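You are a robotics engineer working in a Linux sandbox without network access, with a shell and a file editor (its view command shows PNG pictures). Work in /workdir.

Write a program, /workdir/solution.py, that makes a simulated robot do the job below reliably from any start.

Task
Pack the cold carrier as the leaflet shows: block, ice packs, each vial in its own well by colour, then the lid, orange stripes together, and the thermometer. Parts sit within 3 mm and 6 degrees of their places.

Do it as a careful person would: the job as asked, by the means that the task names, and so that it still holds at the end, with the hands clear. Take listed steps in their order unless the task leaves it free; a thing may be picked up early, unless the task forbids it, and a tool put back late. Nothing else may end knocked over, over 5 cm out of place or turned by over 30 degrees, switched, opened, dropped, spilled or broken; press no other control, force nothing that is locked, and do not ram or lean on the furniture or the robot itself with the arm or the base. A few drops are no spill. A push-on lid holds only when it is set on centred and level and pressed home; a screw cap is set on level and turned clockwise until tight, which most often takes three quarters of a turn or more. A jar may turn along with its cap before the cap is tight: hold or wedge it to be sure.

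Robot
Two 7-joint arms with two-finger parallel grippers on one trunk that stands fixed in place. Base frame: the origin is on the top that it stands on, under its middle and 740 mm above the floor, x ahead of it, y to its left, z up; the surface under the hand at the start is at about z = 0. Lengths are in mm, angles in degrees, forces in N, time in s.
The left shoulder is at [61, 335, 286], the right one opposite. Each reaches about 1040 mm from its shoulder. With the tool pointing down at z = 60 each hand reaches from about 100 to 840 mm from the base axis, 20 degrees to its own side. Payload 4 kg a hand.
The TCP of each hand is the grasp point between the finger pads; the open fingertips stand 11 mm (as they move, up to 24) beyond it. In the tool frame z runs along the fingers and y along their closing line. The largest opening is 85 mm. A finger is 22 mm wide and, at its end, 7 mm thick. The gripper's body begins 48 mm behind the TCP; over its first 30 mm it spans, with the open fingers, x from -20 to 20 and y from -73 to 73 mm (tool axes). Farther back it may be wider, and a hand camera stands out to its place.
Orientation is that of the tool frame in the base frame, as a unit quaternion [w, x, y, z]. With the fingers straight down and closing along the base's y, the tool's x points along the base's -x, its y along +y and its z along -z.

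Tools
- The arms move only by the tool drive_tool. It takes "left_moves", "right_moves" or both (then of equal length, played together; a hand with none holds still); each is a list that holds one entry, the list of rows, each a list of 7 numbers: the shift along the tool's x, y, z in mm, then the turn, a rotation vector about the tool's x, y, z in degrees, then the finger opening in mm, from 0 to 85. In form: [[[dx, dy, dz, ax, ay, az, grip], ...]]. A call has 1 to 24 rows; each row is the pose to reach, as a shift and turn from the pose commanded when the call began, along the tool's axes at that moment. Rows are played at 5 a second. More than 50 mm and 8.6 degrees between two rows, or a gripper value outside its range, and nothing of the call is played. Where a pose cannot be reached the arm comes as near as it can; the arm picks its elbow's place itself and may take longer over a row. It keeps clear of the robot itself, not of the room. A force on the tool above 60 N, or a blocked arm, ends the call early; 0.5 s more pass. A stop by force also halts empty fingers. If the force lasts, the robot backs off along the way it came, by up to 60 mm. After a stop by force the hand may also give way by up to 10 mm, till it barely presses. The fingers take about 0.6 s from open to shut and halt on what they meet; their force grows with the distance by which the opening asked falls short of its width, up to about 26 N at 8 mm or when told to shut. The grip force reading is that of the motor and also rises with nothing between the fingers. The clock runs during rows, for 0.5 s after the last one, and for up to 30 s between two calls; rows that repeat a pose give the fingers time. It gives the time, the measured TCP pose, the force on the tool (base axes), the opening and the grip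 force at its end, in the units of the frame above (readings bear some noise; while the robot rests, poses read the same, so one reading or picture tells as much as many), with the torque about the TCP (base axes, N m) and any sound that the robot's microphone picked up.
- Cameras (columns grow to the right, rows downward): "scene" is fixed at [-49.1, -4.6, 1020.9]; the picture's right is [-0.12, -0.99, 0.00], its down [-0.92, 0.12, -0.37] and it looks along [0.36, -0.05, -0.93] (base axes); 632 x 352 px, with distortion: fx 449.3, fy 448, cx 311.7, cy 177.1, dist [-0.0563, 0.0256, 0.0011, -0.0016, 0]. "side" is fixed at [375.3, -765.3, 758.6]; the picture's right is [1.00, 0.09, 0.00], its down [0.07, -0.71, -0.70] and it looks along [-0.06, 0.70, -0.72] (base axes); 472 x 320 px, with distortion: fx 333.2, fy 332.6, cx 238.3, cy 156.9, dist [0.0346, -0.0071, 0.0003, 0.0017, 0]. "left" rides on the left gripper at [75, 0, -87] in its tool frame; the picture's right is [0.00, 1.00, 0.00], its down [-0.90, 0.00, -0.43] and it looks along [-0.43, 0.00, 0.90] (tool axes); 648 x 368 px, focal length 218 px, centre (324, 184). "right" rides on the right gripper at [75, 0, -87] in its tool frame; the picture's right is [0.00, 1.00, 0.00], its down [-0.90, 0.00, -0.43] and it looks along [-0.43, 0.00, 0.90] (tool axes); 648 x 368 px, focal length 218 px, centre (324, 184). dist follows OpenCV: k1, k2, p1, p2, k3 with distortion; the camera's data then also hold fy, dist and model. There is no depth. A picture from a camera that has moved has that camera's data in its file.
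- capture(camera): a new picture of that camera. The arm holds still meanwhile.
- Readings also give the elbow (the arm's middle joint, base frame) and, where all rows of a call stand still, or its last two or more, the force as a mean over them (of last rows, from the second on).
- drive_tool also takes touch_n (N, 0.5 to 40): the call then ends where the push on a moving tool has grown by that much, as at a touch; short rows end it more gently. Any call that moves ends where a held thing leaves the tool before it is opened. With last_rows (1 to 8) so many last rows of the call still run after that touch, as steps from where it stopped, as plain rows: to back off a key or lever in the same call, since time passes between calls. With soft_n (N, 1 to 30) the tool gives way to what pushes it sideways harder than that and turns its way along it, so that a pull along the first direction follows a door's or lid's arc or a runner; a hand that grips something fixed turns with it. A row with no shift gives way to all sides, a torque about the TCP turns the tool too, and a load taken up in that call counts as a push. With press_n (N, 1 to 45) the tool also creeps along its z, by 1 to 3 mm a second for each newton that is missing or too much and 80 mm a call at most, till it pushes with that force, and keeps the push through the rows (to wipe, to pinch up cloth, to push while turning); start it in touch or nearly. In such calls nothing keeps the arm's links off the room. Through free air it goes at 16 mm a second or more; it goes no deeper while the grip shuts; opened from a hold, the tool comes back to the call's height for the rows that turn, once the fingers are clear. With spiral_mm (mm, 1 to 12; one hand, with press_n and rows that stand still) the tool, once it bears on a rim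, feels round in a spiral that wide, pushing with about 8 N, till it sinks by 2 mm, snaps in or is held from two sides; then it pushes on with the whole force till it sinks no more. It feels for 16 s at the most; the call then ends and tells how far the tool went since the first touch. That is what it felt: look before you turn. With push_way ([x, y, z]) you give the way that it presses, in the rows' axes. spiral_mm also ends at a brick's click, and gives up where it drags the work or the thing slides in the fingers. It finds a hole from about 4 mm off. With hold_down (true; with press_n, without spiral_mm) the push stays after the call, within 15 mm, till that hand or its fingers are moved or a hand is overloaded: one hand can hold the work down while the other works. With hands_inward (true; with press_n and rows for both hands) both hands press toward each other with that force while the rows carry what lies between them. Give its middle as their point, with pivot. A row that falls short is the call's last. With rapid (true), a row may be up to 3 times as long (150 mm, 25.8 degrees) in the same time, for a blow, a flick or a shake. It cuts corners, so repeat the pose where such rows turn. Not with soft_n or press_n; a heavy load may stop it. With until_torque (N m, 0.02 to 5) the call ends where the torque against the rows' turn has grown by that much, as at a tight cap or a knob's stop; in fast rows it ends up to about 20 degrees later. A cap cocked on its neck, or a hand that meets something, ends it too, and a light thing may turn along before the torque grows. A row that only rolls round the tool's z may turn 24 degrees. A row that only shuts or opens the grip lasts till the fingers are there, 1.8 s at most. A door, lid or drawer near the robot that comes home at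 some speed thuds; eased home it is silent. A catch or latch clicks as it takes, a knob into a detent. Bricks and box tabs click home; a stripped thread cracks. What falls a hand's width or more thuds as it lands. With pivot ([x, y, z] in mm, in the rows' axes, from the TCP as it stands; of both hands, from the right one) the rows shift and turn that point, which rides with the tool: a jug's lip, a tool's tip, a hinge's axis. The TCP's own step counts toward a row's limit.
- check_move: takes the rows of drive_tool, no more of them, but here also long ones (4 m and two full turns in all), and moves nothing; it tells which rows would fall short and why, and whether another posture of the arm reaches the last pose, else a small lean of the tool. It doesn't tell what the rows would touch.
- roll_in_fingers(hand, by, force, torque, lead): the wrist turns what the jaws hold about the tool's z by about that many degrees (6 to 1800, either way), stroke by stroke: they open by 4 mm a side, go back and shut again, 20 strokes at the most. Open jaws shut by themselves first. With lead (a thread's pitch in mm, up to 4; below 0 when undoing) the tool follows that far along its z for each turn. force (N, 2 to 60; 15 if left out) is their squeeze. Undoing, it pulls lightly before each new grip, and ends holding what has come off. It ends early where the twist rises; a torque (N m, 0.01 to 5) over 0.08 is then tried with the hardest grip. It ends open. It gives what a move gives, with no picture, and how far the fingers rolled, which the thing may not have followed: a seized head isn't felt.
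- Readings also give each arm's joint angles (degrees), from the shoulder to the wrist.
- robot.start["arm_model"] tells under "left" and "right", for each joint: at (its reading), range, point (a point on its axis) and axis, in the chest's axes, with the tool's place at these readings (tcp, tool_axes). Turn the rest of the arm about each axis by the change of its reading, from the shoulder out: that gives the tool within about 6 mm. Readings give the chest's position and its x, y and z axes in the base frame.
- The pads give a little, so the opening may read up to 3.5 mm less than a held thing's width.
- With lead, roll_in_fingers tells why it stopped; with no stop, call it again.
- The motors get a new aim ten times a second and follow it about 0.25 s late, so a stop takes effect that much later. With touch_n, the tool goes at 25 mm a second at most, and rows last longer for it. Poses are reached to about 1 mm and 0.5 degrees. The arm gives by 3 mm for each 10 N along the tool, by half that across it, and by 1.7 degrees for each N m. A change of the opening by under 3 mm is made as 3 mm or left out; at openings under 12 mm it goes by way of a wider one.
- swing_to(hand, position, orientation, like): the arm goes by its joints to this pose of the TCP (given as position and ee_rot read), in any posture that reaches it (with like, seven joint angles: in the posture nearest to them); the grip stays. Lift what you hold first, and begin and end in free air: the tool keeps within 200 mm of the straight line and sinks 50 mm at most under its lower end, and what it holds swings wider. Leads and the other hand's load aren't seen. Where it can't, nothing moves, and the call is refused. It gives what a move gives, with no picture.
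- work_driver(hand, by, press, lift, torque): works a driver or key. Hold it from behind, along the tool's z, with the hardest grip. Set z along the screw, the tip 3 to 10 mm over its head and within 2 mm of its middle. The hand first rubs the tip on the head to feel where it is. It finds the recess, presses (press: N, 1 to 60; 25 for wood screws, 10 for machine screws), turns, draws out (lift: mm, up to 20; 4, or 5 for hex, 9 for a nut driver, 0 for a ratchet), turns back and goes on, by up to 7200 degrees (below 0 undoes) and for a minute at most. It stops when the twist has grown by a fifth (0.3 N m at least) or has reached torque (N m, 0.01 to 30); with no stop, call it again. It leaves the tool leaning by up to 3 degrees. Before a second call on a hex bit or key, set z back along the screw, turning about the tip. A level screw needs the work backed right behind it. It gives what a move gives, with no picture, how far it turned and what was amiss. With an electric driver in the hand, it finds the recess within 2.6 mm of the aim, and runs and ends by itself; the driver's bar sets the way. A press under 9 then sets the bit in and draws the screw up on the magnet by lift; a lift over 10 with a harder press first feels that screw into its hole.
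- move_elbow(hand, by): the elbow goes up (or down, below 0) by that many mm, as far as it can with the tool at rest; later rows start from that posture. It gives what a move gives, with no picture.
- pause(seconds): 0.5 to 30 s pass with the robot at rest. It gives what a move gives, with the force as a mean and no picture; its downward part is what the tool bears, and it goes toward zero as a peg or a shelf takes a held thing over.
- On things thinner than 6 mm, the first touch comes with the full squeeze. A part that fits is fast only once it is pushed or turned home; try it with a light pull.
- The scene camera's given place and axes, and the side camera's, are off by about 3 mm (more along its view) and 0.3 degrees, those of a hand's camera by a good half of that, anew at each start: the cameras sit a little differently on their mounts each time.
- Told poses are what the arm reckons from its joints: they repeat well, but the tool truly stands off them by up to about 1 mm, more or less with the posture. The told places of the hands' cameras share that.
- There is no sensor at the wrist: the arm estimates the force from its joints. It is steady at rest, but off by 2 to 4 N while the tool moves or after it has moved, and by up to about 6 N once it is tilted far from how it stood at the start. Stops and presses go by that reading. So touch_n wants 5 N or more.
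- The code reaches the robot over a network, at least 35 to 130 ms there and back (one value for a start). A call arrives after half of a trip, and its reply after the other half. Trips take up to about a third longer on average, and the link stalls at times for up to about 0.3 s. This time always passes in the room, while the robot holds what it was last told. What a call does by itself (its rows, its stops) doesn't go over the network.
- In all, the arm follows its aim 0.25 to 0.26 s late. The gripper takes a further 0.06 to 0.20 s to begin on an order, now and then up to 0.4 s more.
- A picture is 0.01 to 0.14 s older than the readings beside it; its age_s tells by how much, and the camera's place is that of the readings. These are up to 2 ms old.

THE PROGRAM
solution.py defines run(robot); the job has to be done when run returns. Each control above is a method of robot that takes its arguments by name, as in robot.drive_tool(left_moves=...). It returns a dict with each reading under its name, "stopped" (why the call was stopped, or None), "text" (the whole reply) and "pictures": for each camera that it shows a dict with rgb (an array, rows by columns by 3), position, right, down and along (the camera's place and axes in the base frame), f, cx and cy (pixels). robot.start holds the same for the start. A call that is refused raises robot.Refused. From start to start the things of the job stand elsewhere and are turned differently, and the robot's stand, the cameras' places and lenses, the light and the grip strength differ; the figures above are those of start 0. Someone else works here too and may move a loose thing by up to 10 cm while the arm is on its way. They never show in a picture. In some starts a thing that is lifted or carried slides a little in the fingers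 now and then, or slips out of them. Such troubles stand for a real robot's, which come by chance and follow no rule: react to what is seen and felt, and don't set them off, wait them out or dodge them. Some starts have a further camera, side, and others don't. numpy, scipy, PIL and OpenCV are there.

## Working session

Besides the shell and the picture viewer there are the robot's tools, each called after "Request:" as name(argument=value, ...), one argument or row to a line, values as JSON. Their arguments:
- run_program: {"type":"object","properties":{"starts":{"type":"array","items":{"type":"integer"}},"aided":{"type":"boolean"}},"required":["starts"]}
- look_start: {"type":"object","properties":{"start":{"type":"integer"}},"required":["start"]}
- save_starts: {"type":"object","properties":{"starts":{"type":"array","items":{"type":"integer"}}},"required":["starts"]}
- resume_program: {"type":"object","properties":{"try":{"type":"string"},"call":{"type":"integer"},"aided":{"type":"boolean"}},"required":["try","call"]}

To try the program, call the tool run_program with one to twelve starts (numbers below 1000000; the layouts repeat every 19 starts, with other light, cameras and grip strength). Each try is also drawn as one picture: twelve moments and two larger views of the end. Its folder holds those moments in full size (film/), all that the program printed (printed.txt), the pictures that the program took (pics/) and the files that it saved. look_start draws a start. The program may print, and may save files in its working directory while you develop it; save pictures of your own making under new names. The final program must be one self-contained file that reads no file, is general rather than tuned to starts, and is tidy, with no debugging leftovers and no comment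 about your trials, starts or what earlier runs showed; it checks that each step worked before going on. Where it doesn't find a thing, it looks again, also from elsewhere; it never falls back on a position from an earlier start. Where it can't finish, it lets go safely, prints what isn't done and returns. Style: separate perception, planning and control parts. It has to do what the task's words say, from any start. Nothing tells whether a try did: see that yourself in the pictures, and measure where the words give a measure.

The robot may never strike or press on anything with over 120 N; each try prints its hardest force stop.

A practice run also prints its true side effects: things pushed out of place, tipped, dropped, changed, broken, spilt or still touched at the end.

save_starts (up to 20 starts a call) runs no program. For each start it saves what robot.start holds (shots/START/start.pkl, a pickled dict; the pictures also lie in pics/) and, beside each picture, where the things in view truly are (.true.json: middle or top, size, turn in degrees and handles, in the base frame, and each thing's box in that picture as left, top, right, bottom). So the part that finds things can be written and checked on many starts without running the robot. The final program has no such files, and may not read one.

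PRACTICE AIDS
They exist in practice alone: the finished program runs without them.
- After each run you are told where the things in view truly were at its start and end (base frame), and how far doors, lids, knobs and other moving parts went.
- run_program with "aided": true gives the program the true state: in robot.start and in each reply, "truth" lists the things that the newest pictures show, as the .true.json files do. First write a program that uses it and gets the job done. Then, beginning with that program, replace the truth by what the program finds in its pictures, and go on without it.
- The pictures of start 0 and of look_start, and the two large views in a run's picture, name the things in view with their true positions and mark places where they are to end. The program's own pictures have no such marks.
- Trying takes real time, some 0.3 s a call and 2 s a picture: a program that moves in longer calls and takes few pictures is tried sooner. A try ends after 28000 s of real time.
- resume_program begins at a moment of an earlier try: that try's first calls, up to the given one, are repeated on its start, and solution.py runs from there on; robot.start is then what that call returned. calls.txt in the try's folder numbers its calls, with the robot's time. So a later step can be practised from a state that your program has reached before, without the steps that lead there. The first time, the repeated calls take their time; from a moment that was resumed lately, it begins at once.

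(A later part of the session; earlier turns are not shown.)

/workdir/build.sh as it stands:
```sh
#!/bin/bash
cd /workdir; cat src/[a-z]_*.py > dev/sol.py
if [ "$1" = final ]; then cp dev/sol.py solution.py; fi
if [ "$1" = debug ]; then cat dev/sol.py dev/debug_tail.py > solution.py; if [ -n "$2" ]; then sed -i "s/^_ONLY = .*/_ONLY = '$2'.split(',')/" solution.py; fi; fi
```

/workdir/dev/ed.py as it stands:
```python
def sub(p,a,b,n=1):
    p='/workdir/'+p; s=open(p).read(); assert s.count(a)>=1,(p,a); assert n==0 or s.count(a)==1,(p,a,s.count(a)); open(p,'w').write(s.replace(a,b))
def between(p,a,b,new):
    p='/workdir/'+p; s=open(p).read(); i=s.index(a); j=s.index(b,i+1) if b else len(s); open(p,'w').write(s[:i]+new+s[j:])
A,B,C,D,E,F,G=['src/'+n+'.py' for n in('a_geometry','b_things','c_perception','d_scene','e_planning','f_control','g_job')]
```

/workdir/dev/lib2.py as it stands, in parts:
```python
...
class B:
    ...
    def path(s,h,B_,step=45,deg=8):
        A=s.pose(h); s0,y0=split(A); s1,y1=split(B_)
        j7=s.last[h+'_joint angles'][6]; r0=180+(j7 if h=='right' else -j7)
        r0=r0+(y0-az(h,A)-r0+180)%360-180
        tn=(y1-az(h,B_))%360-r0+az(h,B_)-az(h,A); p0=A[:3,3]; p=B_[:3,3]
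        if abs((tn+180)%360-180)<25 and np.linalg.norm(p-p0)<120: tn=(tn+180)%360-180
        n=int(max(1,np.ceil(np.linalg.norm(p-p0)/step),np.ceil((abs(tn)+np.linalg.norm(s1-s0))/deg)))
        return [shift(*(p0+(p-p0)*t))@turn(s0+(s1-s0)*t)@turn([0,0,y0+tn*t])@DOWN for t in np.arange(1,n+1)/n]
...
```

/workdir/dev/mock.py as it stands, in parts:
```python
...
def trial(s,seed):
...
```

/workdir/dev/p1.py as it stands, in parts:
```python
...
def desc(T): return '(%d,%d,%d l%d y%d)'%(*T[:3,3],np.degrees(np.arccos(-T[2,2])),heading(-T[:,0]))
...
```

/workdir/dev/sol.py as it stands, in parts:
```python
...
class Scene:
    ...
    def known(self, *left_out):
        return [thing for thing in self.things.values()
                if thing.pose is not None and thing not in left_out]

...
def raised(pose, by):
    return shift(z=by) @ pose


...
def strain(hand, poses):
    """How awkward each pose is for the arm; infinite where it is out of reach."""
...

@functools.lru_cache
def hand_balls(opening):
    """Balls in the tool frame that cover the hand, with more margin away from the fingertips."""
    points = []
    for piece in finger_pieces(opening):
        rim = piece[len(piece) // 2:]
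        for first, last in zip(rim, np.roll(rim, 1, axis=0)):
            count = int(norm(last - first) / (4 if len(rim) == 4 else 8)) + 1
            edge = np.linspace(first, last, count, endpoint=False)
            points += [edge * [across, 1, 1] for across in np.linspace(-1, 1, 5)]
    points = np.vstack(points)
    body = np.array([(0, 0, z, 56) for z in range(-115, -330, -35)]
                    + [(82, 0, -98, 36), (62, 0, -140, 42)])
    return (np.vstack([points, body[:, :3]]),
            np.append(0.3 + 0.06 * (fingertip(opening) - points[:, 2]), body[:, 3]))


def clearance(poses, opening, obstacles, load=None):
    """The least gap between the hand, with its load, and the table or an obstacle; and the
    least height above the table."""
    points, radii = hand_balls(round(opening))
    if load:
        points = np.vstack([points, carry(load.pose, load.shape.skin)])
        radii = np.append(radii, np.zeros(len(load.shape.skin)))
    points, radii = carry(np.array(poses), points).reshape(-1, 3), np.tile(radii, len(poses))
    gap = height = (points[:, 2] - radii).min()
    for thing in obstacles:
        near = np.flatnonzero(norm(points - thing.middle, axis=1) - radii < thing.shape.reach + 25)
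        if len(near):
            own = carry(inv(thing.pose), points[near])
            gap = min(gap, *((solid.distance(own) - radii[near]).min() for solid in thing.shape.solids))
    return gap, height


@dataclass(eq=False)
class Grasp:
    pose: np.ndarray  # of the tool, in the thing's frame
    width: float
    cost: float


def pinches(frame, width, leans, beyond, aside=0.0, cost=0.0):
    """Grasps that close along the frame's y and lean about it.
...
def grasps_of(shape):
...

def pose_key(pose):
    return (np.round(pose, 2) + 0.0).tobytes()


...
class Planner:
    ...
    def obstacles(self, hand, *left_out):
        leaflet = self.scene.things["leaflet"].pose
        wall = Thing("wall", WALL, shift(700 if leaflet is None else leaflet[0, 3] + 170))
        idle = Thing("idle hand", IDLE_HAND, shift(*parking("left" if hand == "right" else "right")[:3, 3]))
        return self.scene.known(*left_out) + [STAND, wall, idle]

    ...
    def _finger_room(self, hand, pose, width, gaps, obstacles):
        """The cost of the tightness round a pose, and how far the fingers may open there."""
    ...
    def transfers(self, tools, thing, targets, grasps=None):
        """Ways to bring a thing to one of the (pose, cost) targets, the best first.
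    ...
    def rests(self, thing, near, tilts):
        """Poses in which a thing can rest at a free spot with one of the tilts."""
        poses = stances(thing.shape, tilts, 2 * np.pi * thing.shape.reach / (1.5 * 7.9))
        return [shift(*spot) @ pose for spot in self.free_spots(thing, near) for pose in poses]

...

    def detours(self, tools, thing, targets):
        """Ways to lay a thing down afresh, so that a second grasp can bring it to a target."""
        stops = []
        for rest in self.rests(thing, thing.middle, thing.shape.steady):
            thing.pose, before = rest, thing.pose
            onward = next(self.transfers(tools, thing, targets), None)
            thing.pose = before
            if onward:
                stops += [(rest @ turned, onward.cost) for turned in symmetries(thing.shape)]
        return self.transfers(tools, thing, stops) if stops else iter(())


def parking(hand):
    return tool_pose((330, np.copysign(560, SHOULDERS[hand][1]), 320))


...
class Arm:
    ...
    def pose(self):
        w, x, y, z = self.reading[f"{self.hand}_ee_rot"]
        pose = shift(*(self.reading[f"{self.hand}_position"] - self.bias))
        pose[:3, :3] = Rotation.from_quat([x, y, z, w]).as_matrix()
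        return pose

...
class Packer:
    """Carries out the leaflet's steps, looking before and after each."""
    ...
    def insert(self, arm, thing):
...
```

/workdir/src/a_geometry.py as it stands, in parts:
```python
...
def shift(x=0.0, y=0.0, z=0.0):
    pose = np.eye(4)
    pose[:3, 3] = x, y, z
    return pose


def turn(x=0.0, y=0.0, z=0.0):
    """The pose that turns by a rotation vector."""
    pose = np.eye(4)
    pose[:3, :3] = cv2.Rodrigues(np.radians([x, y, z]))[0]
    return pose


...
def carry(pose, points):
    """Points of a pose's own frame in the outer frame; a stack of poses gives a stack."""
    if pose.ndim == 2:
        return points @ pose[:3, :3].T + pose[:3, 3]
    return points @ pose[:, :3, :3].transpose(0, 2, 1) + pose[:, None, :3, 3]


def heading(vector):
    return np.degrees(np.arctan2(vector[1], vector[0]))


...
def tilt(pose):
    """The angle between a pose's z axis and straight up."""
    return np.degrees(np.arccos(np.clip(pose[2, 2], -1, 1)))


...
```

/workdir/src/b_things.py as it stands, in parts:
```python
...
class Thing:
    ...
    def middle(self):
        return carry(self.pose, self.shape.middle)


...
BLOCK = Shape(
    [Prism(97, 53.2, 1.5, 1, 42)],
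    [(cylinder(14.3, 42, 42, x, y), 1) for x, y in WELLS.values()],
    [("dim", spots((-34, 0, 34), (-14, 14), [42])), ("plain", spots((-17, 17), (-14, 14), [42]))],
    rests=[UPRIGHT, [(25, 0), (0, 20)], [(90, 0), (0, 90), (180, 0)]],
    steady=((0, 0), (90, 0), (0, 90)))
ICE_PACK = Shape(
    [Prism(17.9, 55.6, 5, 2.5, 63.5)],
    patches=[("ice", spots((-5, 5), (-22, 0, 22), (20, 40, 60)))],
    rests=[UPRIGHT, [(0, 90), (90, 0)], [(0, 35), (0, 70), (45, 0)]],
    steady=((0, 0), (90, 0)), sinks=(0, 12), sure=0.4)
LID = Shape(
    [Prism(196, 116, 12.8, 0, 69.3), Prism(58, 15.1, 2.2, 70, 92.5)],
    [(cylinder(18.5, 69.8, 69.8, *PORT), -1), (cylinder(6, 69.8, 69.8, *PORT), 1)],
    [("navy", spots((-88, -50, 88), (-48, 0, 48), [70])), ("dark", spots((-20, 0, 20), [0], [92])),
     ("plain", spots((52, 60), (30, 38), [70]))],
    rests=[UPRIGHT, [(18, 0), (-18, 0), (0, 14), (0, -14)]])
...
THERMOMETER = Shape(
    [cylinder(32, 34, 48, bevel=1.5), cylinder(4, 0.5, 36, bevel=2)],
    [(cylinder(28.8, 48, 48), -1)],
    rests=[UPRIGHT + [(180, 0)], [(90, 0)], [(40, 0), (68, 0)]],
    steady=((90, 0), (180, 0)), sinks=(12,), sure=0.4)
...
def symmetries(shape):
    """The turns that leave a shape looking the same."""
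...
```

```bash
cd /workdir; ./build.sh debug; cd dev; export OMP_NUM_THREADS=1 OPENBLAS_NUM_THREADS=1; (timeout 560 python3 mock.py "[1]" "range(59,78)" > /tmp/m1.txt 2>&1 &) ; timeout 560 python3 mock.py "[2]" "range(59,78)" > /tmp/m2.txt 2>&1; cut -c1-170 /tmp/m1.txt
```

```text
59 2 seed 1 **FAIL the blue vial can't be taken where it is calls 161 rows 1035 pics 64 swings 0 14s
       white vial l c163 (192,-103,27 l45 y8)>(450,188,93 l45 y-106)
       DROP blue vial at [436. 120.   6.] t90
60 3 seed 1 ok calls 263 rows 1804 pics 98 swings 0 29s
       DROP block at [ 171. -121.   20.] t0
       DROP yellow vial at [ 356. -150.    6.] t90
       yellow vial r c237 (355,-150,25 l0 y-81)>(460,-220,40 l0 y-90)
       yellow vial r c165 (459,-191,40 l45 y-90)>(307,-94,92 l45 y-38)
       thermometer r c266 (544,-495,26 l45 y71)>(500,-501,26 l45 y90)
       thermometer r c130 (499,-465,30 l35 y90)>(389,-30,135 l55 y156)
61 4 seed 1 **FAIL the white vial can't be taken where it is calls 113 rows 776 pics 41 swings 0 11s
       DROP white vial at [ 434. -111.    6.] t90
62 5 seed 1 **FAIL the white vial can't be taken where it is calls 139 rows 944 pics 60 swings 0 12s
       DROP block at [166. -84.  20.] t0
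       DROP white vial at [408.  36.   6.] t90
63 6 seed 1 **FAIL the blue vial can't be taken where it is calls 184 rows 1221 pics 71 swings 0 28s
       DROP red vial at [361.  19.   6.] t90
       red vial r c218 (361,19,25 l0 y-129)>(459,-259,40 l0 y-45)
       red vial r c153 (479,-279,41 l45 y135)>(424,-74,93 l44 y-55)
       DROP blue vial at [ 485. -159.    6.] t90
64 7 seed 1 **FAIL the white vial can't be taken where it is calls 126 rows 868 pics 47 swings 0 11s
       DROP block at [169. -47.  20.] t0
       DROP white vial at [505. -59.   6.] t90
65 8 seed 1 **FAIL the white vial can't be taken where it is calls 113 rows 752 pics 42 swings 0 11s
       DROP white vial at [362. 268.   6.] t90
66 9 seed 1 **FAIL the black vial can't be taken where it is calls 159 rows 1142 pics 61 swings 1 15s
       white vial l c78 (144,-344,59 l19 y-155)>(207,-10,97 l19 y-164)
       white vial r c85 (152,-348,59 l39 y174)>(208,-1,97 l39 y-119)
       DROP black vial at [279. -73.   6.] t90
       Trying again: there is no room over the second ice pack.
       Trying again: there is no room over the white vial.
67 10 seed 1 **FAIL the black vial can't be taken where it is calls 185 rows 1276 pics 78 swings 0 17s
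       DROP first ice pack at [192. 223.   9.] t90
       first ice pack l c256 (211,241,24 l35 y-135)>(270,-309,60 l54 y45)
       first ice pack l c63 (260,-320,73 l0 y135)>(305,201,91 l0 y83)
       DROP black vial at [360. 127.   6.] t90
68 11 seed 1 **FAIL the green vial can't be taken where it is calls 97 rows 746 pics 35 swings 0 10s
       DROP second ice pack at [ 198. -133.    9.] t90
       second ice pack l c198 (210,-157,24 l35 y117)>(295,-91,75 l54 y-157)
       DROP green vial at [367.  16.   6.] t90
69 12 seed 1 **FAIL the white vial can't be taken where it is calls 109 rows 694 pics 41 swings 0 11s
       DROP white vial at [436. 268.   6.] t90
70 13 seed 1 **FAIL the black vial can't be taken where it is calls 149 rows 962 pics 59 swings 0 13s
       DROP black vial at [352.   4.   6.] t90
71 14 seed 1 **FAIL the black vial can't be taken where it is calls 163 rows 1128 pics 62 swings 0 13s
       DROP first ice pack at [208. -10.  43.] t90
       first ice pack r c195 (248,-15,76 l45 y172)>(233,86,88 l45 y9)
       second ice pack l c61 (214,457,82 l20 y-179)>(185,216,93 l20 y-170)
       DROP black vial at [262. 140.   6.] t90
72 15 seed 1 **FAIL the green vial can't be taken where it is calls 106 rows 754 pics 38 swings 0 13s
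       DROP first ice pack at [241. -58.  28.] t90
       first ice pack r c169 (237,-17,61 l45 y-85)>(475,-524,74 l45 y-135)
       DROP green vial at [ 471. -124.    6.] t90
73 16 seed 1 **FAIL the block can't be taken where it is calls 32 rows 259 pics 6 swings 0 2s
       DROP block at [239.  30.  27.] t90
74 17 seed 1 **FAIL the green vial can't be taken where it is calls 79 rows 530 pics 27 swings 0 8s
       DROP green vial at [296. -91.   6.] t90
75 18 seed 1 **FAIL the yellow vial can't be taken where it is calls 125 rows 792 pics 48 swings 0 9s
       DROP yellow vial at [373. 289.  21.] t90
```

```bash
cd /workdir/dev; cut -c1-170 /tmp/m2.txt | grep -E "seed|DROP|Trying|While|hits|unreach" ; cat p1.py | head -60
```

```text
59 2 seed 2 **FAIL the yellow vial can't be taken where it is calls 140 rows 969 pics 55 swings 0 12s
       DROP second ice pack at [535. 160.  28.] t90
       DROP yellow vial at [466. 277.   6.] t90
60 3 seed 2 ok calls 255 rows 1794 pics 96 swings 0 26s
       DROP lid at [ 359. -265.   61.] t0
       DROP thermometer at [ 477. -198.   39.] t180
61 4 seed 2 **FAIL the green vial can't be taken where it is calls 78 rows 526 pics 27 swings 0 10s
       DROP green vial at [443. -94.   6.] t90
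62 5 seed 2 **FAIL the black vial can't be taken where it is calls 146 rows 936 pics 57 swings 0 13s
       DROP black vial at [ 475. -110.    6.] t90
63 6 seed 2 **FAIL the green vial can't be taken where it is calls 80 rows 553 pics 27 swings 0 10s
       DROP green vial at [ 405. -156.    6.] t90
64 7 seed 2 **FAIL the red vial can't be taken where it is calls 112 rows 803 pics 41 swings 0 11s
       DROP first ice pack at [ 352. -151.   28.] t90
       DROP red vial at [357. -10.   6.] t90
65 8 seed 2 **FAIL the green vial can't be taken where it is calls 79 rows 562 pics 27 swings 0 8s
       DROP green vial at [464. 159.   6.] t90
66 9 seed 2 ok calls 278 rows 2081 pics 102 swings 1 28s
       DROP second ice pack at [300.  10.  28.] t90
       DROP green vial at [286. -78.   6.] t90
       Trying again: there is no room over the second ice pack.
       Trying again: there is no room over the white vial.
67 10 seed 2 **FAIL the white vial can't be taken where it is calls 113 rows 758 pics 42 swings 0 11s
       DROP white vial at [464. 269.   6.] t90
68 11 seed 2 **FAIL the yellow vial can't be taken where it is calls 128 rows 834 pics 48 swings 0 11s
       DROP yellow vial at [ 400. -124.    6.] t90
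69 12 seed 2 **FAIL the green vial can't be taken where it is calls 77 rows 512 pics 27 swings 0 10s
       DROP green vial at [411. 264.   6.] t90
70 13 seed 2 **FAIL the red vial can't be taken where it is calls 96 rows 640 pics 34 swings 0 9s
       DROP red vial at [ 338. -154.    6.] t90
71 14 seed 2 **FAIL the blue vial can't be taken where it is calls 162 rows 1047 pics 62 swings 0 13s
       DROP blue vial at [265. 169.   6.] t90
72 15 seed 2 **FAIL the first ice pack can't be taken where it is calls 47 rows 333 pics 14 swings 0 2s
       DROP first ice pack at [208. -66.   9.] t90
73 16 seed 2 **FAIL the second ice pack can't be taken where it is calls 92 rows 709 pics 32 swings 0 7s
       DROP first ice pack at [270. -25.  28.] t90
       DROP second ice pack at [520. -58.  28.] t90
74 17 seed 2 **FAIL the white vial can't be taken where it is calls 114 rows 773 pics 41 swings 0 9s
       DROP white vial at [300.  -4.   6.] t90
75 18 seed 2 ok calls 255 rows 1765 pics 105 swings 0 17s
       DROP second ice pack at [150. 154.   9.] t90
       DROP thermometer at [361.  75.  15.] t90
76 0 seed 2 **FAIL the yellow vial can't be taken where it is calls 128 rows 857 pics 48 swings 0 12s
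       DROP yellow vial at [380.   8.   6.] t90
77 1 seed 2 **FAIL the white vial can't be taken where it is calls 127 rows 845 pics 49 swings 0 11s
       DROP first ice pack at [450.   8.  44.] t90
       DROP white vial at [369. 159.   6.] t90
import sys; sys.path.insert(0,'/workdir/dev')
from s3 import *
class R: pass
def load_scene(s):
    f='/workdir/view/scene%d.pkl'%s
    S=Scene()
    for n,(p,vb) in pickle.load(open(f,'rb')).items():
        S.things[n].pose=p
        if vb: S.things[n].shape=VIAL_BOARD; S.holes+=[carry(p,h.middle) for h,_ in VIAL_BOARD.marks]
        if 'ice' in n: S.holes+=list(carry(p,spots([0],(-20,20),[0])))
    return S
def desc(T): return '(%d,%d,%d l%d y%d)'%(*T[:3,3],np.degrees(np.arccos(-T[2,2])),heading(-T[:,0]))
if __name__=='__main__':
  for s in map(int,sys.argv[1:]):
    S=load_scene(s); P=Packer.__new__(Packer); P.scene=S; P.planner=Planner(S); P.arms={}
    for h in SHOULDERS: a=R(); a.aim=parking(h); P.arms[h]=a
    out=[]
    for n in STEPS:
        th=S.things[n]
        for k in range(3):
            t=time.time(); tr,direct=P.plan(th,P.arms)
            if tr is None: out.append('**%s NONE'%n); break
            pose=th.pose; th.pose=None; L=Thing(n,th.shape,inv(tr.grasp.pose))
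            hov=P.planner.in_the_clear(tr.hand,raised(tr.place,STEPS[n].depth+25),tr.grasp.width,L)
            r=None if hov is None else next(P.planner.routes(tr.hand,tr.pick,hov,tr.grasp.width,L),None)
            th.pose=pose; h2=P.planner.in_the_clear(tr.hand,tr.pick@shift(z=-70),tr.opening)
            r2=None if h2 is None else next(P.planner.routes(tr.hand,P.arms[tr.hand].aim,h2,tr.opening),None)
            th.pose=tr.place@inv(tr.grasp.pose)
            odd=tr.cost>45 or not r or not r2 or not direct or time.time()-t>2
            if odd: out.append('%s%s %s c%d %s>%s o%d/%d %s %.0fs'%('' if r and r2 else '**',n,tr.hand[0],tr.cost,desc(tr.pick),desc(tr.place),tr.opening,tr.release,r and (len(r),int(max(q[2,3] for q in r))),time.time()-t))
            if hov is not None: P.arms[tr.hand].aim=hov
            if direct: break
        th.pose=S.seat(n)
    print(s,s%19,'\n      '.join(out),flush=True)
```

```bash
cd /workdir/dev; cat > dbg1.py <<'E'
import sys; sys.path.insert(0,'/workdir/dev')
import mock; from mock import *
s,seed=int(sys.argv[1]),int(sys.argv[2])
_plan=Packer.plan
def plan(self,thing,hands):
    r=_plan(self,thing,hands)
    if r[0] is None:
        print('no plan',thing.name,thing.middle.round(),tilt(thing.pose),heading(thing.pose[:,2]))
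        for t in self.scene.known(): print('   ',t.name,t.middle.round(),round(heading(t.pose[:,0])))
        G=grasps_of(thing.shape); obs=[thing]+self.planner.obstacles('right',thing)
        for g in G:
            p=thing.pose@g.pose
            if tilt(p)<120: continue
            for h in hands:
                st=strain(h,p)
                if st<np.inf:
                    print(h,desc(p),'strain %.0f'%st,'shut %.1f'%clearance([p],g.width,obs[1:])[0],'open %.1f'%clearance([raised(p,k) for k in (0,7,16,30,50)],g.width+10,obs)[0], self.planner._finger_room(h,p,g.width,((0,22),(6,15),(16,10)),obs))
        pickle.dump((self.scene,thing.name,{h:self.arms[h].aim for h in hands}),open('/tmp/dbg.pkl','wb'))
    return r
Packer.plan=plan
trial(s,seed)
E
export OMP_NUM_THREADS=1; python3 dbg1.py 61 2 | cut -c1-160 | head -70
```

```text
no plan green vial [443. -94.   6.] 90.0 72.049010623336
    base [325. -75.  26.] -4
    leaflet [616. -99. 111.] -90
    lid [400. 202.  62.] 1
    first board [330. 170.   7.] -91
    second board [ 337. -357.   19.] -78
    block [325. -75.  45.] -4
    first ice pack [257. -71.  49.] 176
    second ice pack [393. -80.  49.] -4
    green vial [443. -94.   6.] 162
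    red vial [ 234. -302.   29.] -5
    yellow vial [ 193. -442.   26.] -10
    black vial [ 297. -289.   29.] -13
    blue vial [ 313. -362.   29.] -1
    thermometer [ 425. -412.   27.] 90
    white vial [ 249. -375.   30.] -9
left (441,-60,17 l57 y-138) strain 65 shut -17.5 open -22.0 (inf, 13)
right (441,-60,17 l57 y-138) strain 59 shut -17.5 open -22.0 (inf, 13)
left (441,-60,17 l57 y41) strain 68 shut -14.6 open -22.0 (inf, 13)
right (441,-60,17 l57 y41) strain 91 shut -14.6 open -22.0 (inf, 13)
left (436,-66,20 l54 y-134) strain 63 shut -21.8 open -22.4 (inf, 13)
right (436,-66,20 l54 y-134) strain 56 shut -21.8 open -22.4 (inf, 13)
left (436,-66,20 l54 y45) strain 66 shut -21.8 open -22.4 (inf, 13)
right (436,-66,20 l54 y45) strain 85 shut -21.8 open -22.4 (inf, 13)
left (429,-90,19 l45 y-107) strain 57 shut -26.8 open -26.9 (inf, 13)
right (429,-90,19 l45 y-107) strain 49 shut -26.8 open -26.9 (inf, 13)
left (429,-90,19 l45 y72) strain 56 shut -26.8 open -26.9 (inf, 13)
right (429,-90,19 l45 y72) strain 50 shut -26.8 open -26.9 (inf, 13)
left (446,-59,17 l56 y-138) strain 63 shut -20.3 open -20.3 (inf, 13)
right (446,-59,17 l56 y-138) strain 57 shut -20.3 open -20.3 (inf, 13)
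left (446,-59,17 l56 y41) strain 93 shut -18.8 open -18.4 (inf, 13)
left (444,-61,19 l48 y-130) strain 55 shut -20.6 open -22.9 (inf, 13)
right (444,-61,19 l48 y-130) strain 49 shut -20.6 open -22.9 (inf, 13)
left (444,-61,19 l48 y49) strain 81 shut -20.6 open -22.9 (inf, 13)
left (441,-64,23 l52 y-134) strain 59 shut -20.8 open -21.5 (inf, 13)
right (441,-64,23 l52 y-134) strain 53 shut -20.8 open -21.5 (inf, 13)
left (441,-64,23 l52 y45) strain 88 shut -20.8 open -21.5 (inf, 13)
left (440,-67,24 l44 y-127) strain 52 shut -20.7 open -22.6 (inf, 13)
right (440,-67,24 l44 y-127) strain 46 shut -20.7 open -22.6 (inf, 13)
left (440,-67,24 l44 y52) strain 76 shut -20.7 open -22.6 (inf, 13)
left (425,-122,18 l52 y98) strain 65 shut -22.9 open -23.0 (inf, 13)
left (433,-91,22 l30 y-107) strain 90 shut -22.4 open -22.8 (inf, 13)
right (433,-91,22 l30 y-107) strain 37 shut -22.4 open -22.8 (inf, 13)
left (433,-91,22 l30 y72) strain 61 shut -22.4 open -22.8 (inf, 13)
right (433,-91,22 l30 y72) strain 40 shut -22.4 open -22.8 (inf, 13)
left (449,-60,18 l51 y-125) strain 57 shut -22.3 open -22.3 (inf, 13)
right (449,-60,18 l51 y-125) strain 55 shut -22.3 open -22.3 (inf, 13)
left (448,-63,21 l42 y-120) strain 48 shut -13.0 open -16.1 (inf, 13)
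right (448,-63,21 l42 y-120) strain 43 shut -13.0 open -16.1 (inf, 13)
left (448,-62,23 l56 y-128) strain 61 shut -26.0 open -26.0 (inf, 13)
right (448,-62,23 l56 y-128) strain 74 shut -26.0 open -26.0 (inf, 13)
left (446,-65,25 l46 y-122) strain 52 shut -12.6 open -14.7 (inf, 13)
right (446,-65,25 l46 y-122) strain 47 shut -12.6 open -14.7 (inf, 13)
left (445,-69,26 l37 y-118) strain 44 shut -12.8 open -14.9 (inf, 13)
right (445,-69,26 l37 y-118) strain 38 shut -12.8 open -14.9 (inf, 13)
left (429,-123,19 l46 y-93) strain 112 shut -20.5 open -22.0 (inf, 13)
right (429,-123,19 l46 y-93) strain 89 shut -20.5 open -22.0 (inf, 13)
left (429,-123,19 l46 y86) strain 76 shut -20.5 open -22.0 (inf, 13)
right (429,-123,19 l46 y86) strain 65 shut -20.5 open -22.0 (inf, 13)
left (437,-93,24 l15 y-107) strain 52 shut -16.3 open -19.1 (inf, 13)
right (437,-93,24 l15 y-107) strain 33 shut -16.3 open -19.1 (inf, 13)
left (437,-93,24 l15 y72) strain 30 shut -16.3 open -19.1 (inf, 13)
left (453,-62,19 l50 y-107) strain 57 shut -24.9 open -24.9 (inf, 13)
right (453,-62,19 l50 y-107) strain 70 shut -24.9 open -24.9 (inf, 13)
left (453,-62,19 l50 y72) strain 85 shut -5.5 open -8.1 (inf, 13)
right (453,-62,19 l50 y72) strain 109 shut -5.5 open -8.1 (inf, 13)
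left (452,-64,21 l40 y-107) strain 47 shut -11.3 open -11.3 (inf, 13)
right (452,-64,21 l40 y-107) strain 41 shut -11.3 open -11.3 (inf, 13)
left (452,-64,21 l40 y72) strain 63 shut -5.4 open -8.1 (inf, 13)
left (452,-64,23 l55 y-107) strain 62 shut -27.3 open -27.3 (inf, 13)
```

```bash
cd /workdir/dev; python3 - <<'E'
from ed import *
between(E,'@functools.lru_cache\ndef grasps_of','def pose_key','''@functools.lru_cache
def grasps_of(shape):
    """All the ways to take a shape. The dear ones are for a thing that has fallen over."""
    across, lengthwise, sideways = turn(z=90), turn(x=90), turn(y=90)
    if shape is LID:
        sets = [(shift(z=85), 16, (0,), 12), (shift(z=85), 16, (10, 20, 30), 9)]
    elif shape is BLOCK:
        sets = [(shift(z=38), 54, (0,), 8.5), (shift(z=38), 54, (10, 20), 6),
                (shift(36, 0, 30), 54, (45, 90, 135), 8, 0, 60),
                (shift(36, 0, 12), 54, (45, 135), 8, 0, 60), (shift(z=4), 54, (180,), 6, 0, 60),
                *[(shift(0, 16 * side, 21) @ turn(x=-90 * side), 42, (0, 25, 45), 9, 0, 60)
                  for side in (-1, 1)]]
    elif shape is ICE_PACK:
        sets = [(shift(z=58) @ across, 18, (0,), 6.5), (shift(z=58) @ across, 18, (10, 20), 5),
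                (shift(z=58) @ across, 18, (20, 30), 2, 0, 5),
                (shift(0, 19, 59) @ across, 18, (45,), 3, 0, 20),
                (shift(0, 20, 33) @ across, 18, (90,), 6, 0, 30),
                (shift(z=54), 56, (0, 15, 30), 10, 0, 25),
                (shift(z=56), 56, (35, 45, 55), 5, 5.5, 25),
                (shift(z=33) @ sideways, 56, (0,), 5, 0, 30),
                (shift(z=33) @ lengthwise @ sideways, 66, (0,), 5, 0, 40)]
    elif shape is THERMOMETER:
        sets = [(shift(z=43), 32, (0,), 6.5), (shift(z=43), 32, (10,), 5),
                (shift(z=44), 32, (20, 35, 45, 55), 3.2, -3.5),
                (shift(z=39.2), 32, (125, 135, 145), 3.2, 3.5),
                (shift(z=41), 32, (180,), 3.5, 0, 40),
                (shift(10.5, 0, 41.7) @ sideways @ across, 12.5, (0,), 5.5, 0, 30)]
    else:
        sets = [(shift(z=42), 13, (0, 10), 9), (shift(z=43), 13, (20, 30), 7),
                (shift(z=44), 13, (40, 50), 4, 0, 5), (shift(z=44.5), 13, (35, 45, 55), 3.7, 7.3, 10),
                (shift(z=8), 13, (135,), 4, 0, 10), (shift(z=25), 13, (90,), 5, 0, 20),
                (shift(z=44), 13, (90,), 4.5, 0, 30), (shift(z=5), 13, (90,), 4.5, 0, 30),
                (shift(z=25) @ lengthwise, 50, (0,), 4, 0, 40),
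                (shift(z=25) @ lengthwise, 50, (15,), 1.5, -3, 50)]
    found = {}
    for turned, grasp in itertools.product(symmetries(shape), sum((pinches(*s) for s in sets), [])):
        pose = turned @ grasp.pose
        found.setdefault(pose_key(pose), Grasp(pose, grasp.width, grasp.cost))
    return list(found.values())


''')
between(E,'    def detours(self','\n\ndef parking','''    def detours(self, tools, thing, targets):
        """Ways to lay a thing down afresh at a free spot, if possible so that the next grasp can
        bring it to a target."""
        stops = []
        for rest in self.rests(thing, thing.middle, thing.shape.steady):
            if norm(carry(rest, thing.shape.middle) - thing.middle) > 1:
                thing.pose, before = rest, thing.pose
                onward = next(self.transfers(tools, thing, targets), None)
                thing.pose = before
                stops += [(rest @ turned, onward.cost if onward else 500)
                          for turned in symmetries(thing.shape)]
        return self.transfers(tools, thing, stops)
''')
sub(B,'steady=((0, 0), (90, 0), (0, 90)))','steady=((0, 0), (90, 0), (0, 90), (180, 0)))')
sub(B,'steady=((0, 0), (90, 0)), sinks=(0, 12), sure=0.4)\nLID','steady=((0, 0), (90, 0), (0, 90)), sinks=(0, 12), sure=0.4)\nLID')
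E
cd ..; ./build.sh debug; cd dev; export OMP_NUM_THREADS=1 OPENBLAS_NUM_THREADS=1; (timeout 1500 python3 mock.py "[1,2]" "range(59,78)" > /tmp/m1.txt 2>&1 &) ; sleep 100; cut -c1-150 /tmp/m1.txt
```

```text
(no output)
```

Request:
run_program(
  starts=[2,3,9],
  aided=true,
)

```text
start 2: the program ran to its end; ended at 698 s after 487 calls; force stops 0; side effects: none; picture: runs/016_start2/film.png
truly, at the start (base frame, mm): cold carrier base middle [422.0, 193.0, 26.0], turned -2.0 degrees; cold block middle [450.0, -43.0, 37.0], turned 138.0 degrees; cold carrier lid middle [446.0, 419.0, 63.0], turned -91.0 degrees; frozen vial middle [362.0, -33.0, 29.0], turned -90.0 degrees; frozen vial middle [362.0, -108.0, 29.0], turned -90.0 degrees; frozen vial middle [362.0, -183.0, 29.0], turned -90.0 degrees; frozen vial middle [297.0, -33.0, 29.0], turned -90.0 degrees; frozen vial middle [222.0, -98.0, 6.0], turned 101.0 degrees; frozen vial middle [196.0, -181.0, 25.0], turned -135.0 degrees; ice pack middle [307.0, 471.0, 37.0], turned -91.0 degrees; ice pack middle [306.0, 371.0, 37.0], turned -91.0 degrees; dial thermometer middle [390.0, -278.0, 24.0], turned 44.0 degrees; ice pack board middle [386.0, 420.0, 8.0], turned -91.0 degrees; teal t-shirt middle [404.0, 680.0, 49.0], its own corners (two of the hem, then the upper outer ends) [[413.0, 587.0, 10.0], [385.0, 690.0, 7.0], [534.0, 599.0, 17.0], [344.0, 612.0, 6.0]], the middle of its top edge [436.0, 789.0, 10.0], 12% lying open; vial board middle [387.0, -108.0, 19.0], turned -90.0 degrees; laundry basket middle [427.0, 688.0, 43.0], turned 0.0 degrees
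truly, at the end (base frame, mm): cold carrier base middle [422.0, 193.0, 26.0], turned -2.0 degrees; cold carrier lid middle [422.0, 194.0, 89.0], turned -1.0 degrees; frozen vial middle [454.0, 178.0, 65.0], turned -71.0 degrees; frozen vial middle [388.0, 207.0, 65.0], turned -49.0 degrees; frozen vial middle [456.0, 206.0, 65.0], turned -125.0 degrees; frozen vial middle [387.0, 179.0, 65.0], turned -85.0 degrees; ice pack middle [354.0, 195.0, 49.0], turned 178.0 degrees; ice pack middle [489.0, 192.0, 49.0], turned 178.0 degrees; dial thermometer middle [480.0, 227.0, 102.0], turned 131.0 degrees; teal t-shirt middle [404.0, 680.0, 49.0], its own corners (two of the hem, then the upper outer ends) [[413.0, 587.0, 10.0], [385.0, 690.0, 7.0], [534.0, 599.0, 17.0], [344.0, 612.0, 6.0]], the middle of its top edge [436.0, 789.0, 10.0], 12% lying open; laundry basket middle [427.0, 688.0, 43.0], turned 0.0 degrees; ice pack board middle [386.0, 420.0, 8.0], turned -91.0 degrees
Trying again: the fingers met something on the way to the thermometer.
Trying again: the fingers met something on the way to the thermometer.
The carrier is packed.
calls 487 time 697.5 cpu 112

start 3: the program ran to its end; ended at 628 s after 441 calls; force stops 0; side effects: none; picture: runs/016_start3/film.png
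truly, at the start (base frame, mm): cold carrier base middle [324.0, -65.0, 26.0], turned 7.0 degrees; cold block middle [435.0, -230.0, 37.0], turned 78.0 degrees; cold carrier lid middle [440.0, 214.0, 63.0], turned -90.0 degrees; frozen vial middle [362.0, -233.0, 29.0], turned -90.0 degrees; frozen vial middle [362.0, -308.0, 29.0], turned -90.0 degrees; frozen vial middle [362.0, -383.0, 29.0], turned -90.0 degrees; frozen vial middle [297.0, -233.0, 29.0], turned -90.0 degrees; frozen vial middle [297.0, -308.0, 29.0], turned -90.0 degrees; frozen vial middle [344.0, -447.0, 25.0], turned 108.0 degrees; ice pack middle [300.0, 264.0, 37.0], turned -90.0 degrees; ice pack middle [300.0, 164.0, 37.0], turned -90.0 degrees; dial thermometer middle [540.0, -506.0, 24.0], turned 20.0 degrees; ice pack board middle [380.0, 214.0, 8.0], turned -90.0 degrees; cold carrier leaflet middle [644.0, -50.0, 133.0], turned -90.0 degrees; vial board middle [387.0, -308.0, 19.0], turned -90.0 degrees
truly, at the end (base frame, mm): cold carrier base middle [324.0, -65.0, 26.0], turned 7.0 degrees; cold block middle [324.0, -64.0, 45.0], turned 6.0 degrees; cold carrier lid middle [324.0, -65.0, 89.0], turned 6.0 degrees; frozen vial middle [326.0, -78.0, 65.0], turned -46.0 degrees; frozen vial middle [360.0, -74.0, 65.0], turned -51.0 degrees; frozen vial middle [288.0, -54.0, 65.0], turned -50.0 degrees; frozen vial middle [323.0, -50.0, 65.0], turned -71.0 degrees; frozen vial middle [357.0, -46.0, 65.0], turned -65.0 degrees; frozen vial middle [292.0, -82.0, 65.0], turned -170.0 degrees; ice pack middle [392.0, -57.0, 49.0], turned -173.0 degrees; ice pack middle [257.0, -72.0, 49.0], turned 7.0 degrees; dial thermometer middle [377.0, -26.0, 102.0], turned -144.0 degrees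; teal t-shirt middle [404.0, 480.0, 49.0], its own corners (two of the hem, then the upper outer ends) [[413.0, 387.0, 10.0], [385.0, 490.0, 7.0], [534.0, 399.0, 17.0], [344.0, 412.0, 6.0]], the middle of its top edge [436.0, 589.0, 10.0], 12% lying open; laundry basket middle [427.0, 488.0, 43.0], turned 0.0 degrees; vial board middle [387.0, -308.0, 19.0], turned -90.0 degrees
Trying again: the second ice pack has slipped.
The carrier is packed.
calls 441 time 627.5 cpu 86

start 9: the program ran to its end; ended at 803 s after 600 calls; force stops 2, the hardest at 71 N; side effects: ts basket was pushed out of place; ts tee was pushed out of place; picture: runs/016_start9/film.png
truly, at the start (base frame, mm): cold carrier base middle [189.0, -48.0, 26.0], turned 46.0 degrees; cold block middle [376.0, -215.0, 37.0], turned 12.0 degrees; cold carrier lid middle [367.0, 237.0, 63.0], turned 0.0 degrees; frozen vial middle [262.0, -233.0, 29.0], turned -90.0 degrees; frozen vial middle [262.0, -308.0, 29.0], turned -90.0 degrees; frozen vial middle [262.0, -383.0, 29.0], turned -90.0 degrees; frozen vial middle [197.0, -233.0, 29.0], turned -90.0 degrees; frozen vial middle [139.0, -347.0, 25.0], turned 113.0 degrees; frozen vial middle [225.0, -474.0, 25.0], turned -148.0 degrees; ice pack middle [207.0, 258.0, 37.0], turned -90.0 degrees; ice pack middle [207.0, 158.0, 37.0], turned -90.0 degrees; dial thermometer middle [483.0, -307.0, 24.0], turned 48.0 degrees; cold carrier leaflet middle [544.0, -50.0, 133.0], turned -90.0 degrees; ice pack board middle [287.0, 208.0, 8.0], turned -90.0 degrees; vial board middle [287.0, -308.0, 19.0], turned -90.0 degrees
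truly, at the end (base frame, mm): cold carrier base middle [189.0, -48.0, 26.0], turned 46.0 degrees; cold block middle [189.0, -47.0, 45.0], turned 45.0 degrees; cold carrier lid middle [385.0, 500.0, 52.0], turned 180.0 degrees; frozen vial middle [199.0, -57.0, 65.0], turned -12.0 degrees; frozen vial middle [223.0, -33.0, 65.0], turned -84.0 degrees; frozen vial middle [155.0, -61.0, 65.0], turned -14.0 degrees; frozen vial middle [179.0, -37.0, 65.0], turned -78.0 degrees; frozen vial middle [203.0, -14.0, 65.0], turned 178.0 degrees; frozen vial middle [175.0, -81.0, 65.0], turned 29.0 degrees; ice pack middle [236.0, 1.0, 49.0], turned -135.0 degrees; ice pack middle [140.0, -96.0, 49.0], turned -134.0 degrees; dial thermometer middle [483.0, -307.0, 24.0], turned 48.0 degrees; laundry basket middle [388.0, 492.0, 43.0], turned -1.0 degrees; teal t-shirt middle [249.0, 332.0, 42.0], its own corners (two of the hem, then the upper outer ends) [[229.0, 254.0, 19.0], [169.0, 260.0, 29.0], [384.0, 153.0, 25.0], [348.0, 363.0, 11.0]], the middle of its top edge [353.0, 180.0, 33.0], 18% lying open; vial board middle [287.0, -308.0, 19.0], turned -90.0 degrees
Trying again: there is no room over the second ice pack.
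Trying again: the lid has slipped.
While putting things right, the lid has slipped.
While putting things right, the left arm was stopped on its way.
Trying again: the lid has slipped.
While putting things right, the lid has slipped.
While putting things right, the left arm was stopped on its way.
Trying again: the lid has slipped.
While putting things right, the lid has slipped.
While putting things right, the lid has slipped.
Trying again: the lid has slipped.
While putting things right, the lid has slipped.
Trying again: the lid has slipped.
While putting things right, the lid has slipped.
While putting things right, the left arm was stopped on its way.
Trying again: the lid has slipped.
While putting things right, the lid has slipped.
While putting things right, the left arm was stopped on its way.
Trying again: the lid has slipped.
While putting things right, the lid has slipped.
Trying again: the lid has slipped.
While putting things right, the lid has slipped.
While putting things right, the left arm was stopped on its way.
Trying again: the lid has slipped.
While putting things right, the lid has slipped.
While putting things right, the left arm was stopped on its way.
Stopped: the lid won't go in. Not done: lid, thermometer.
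calls 600 time 802.6 cpu 75
```

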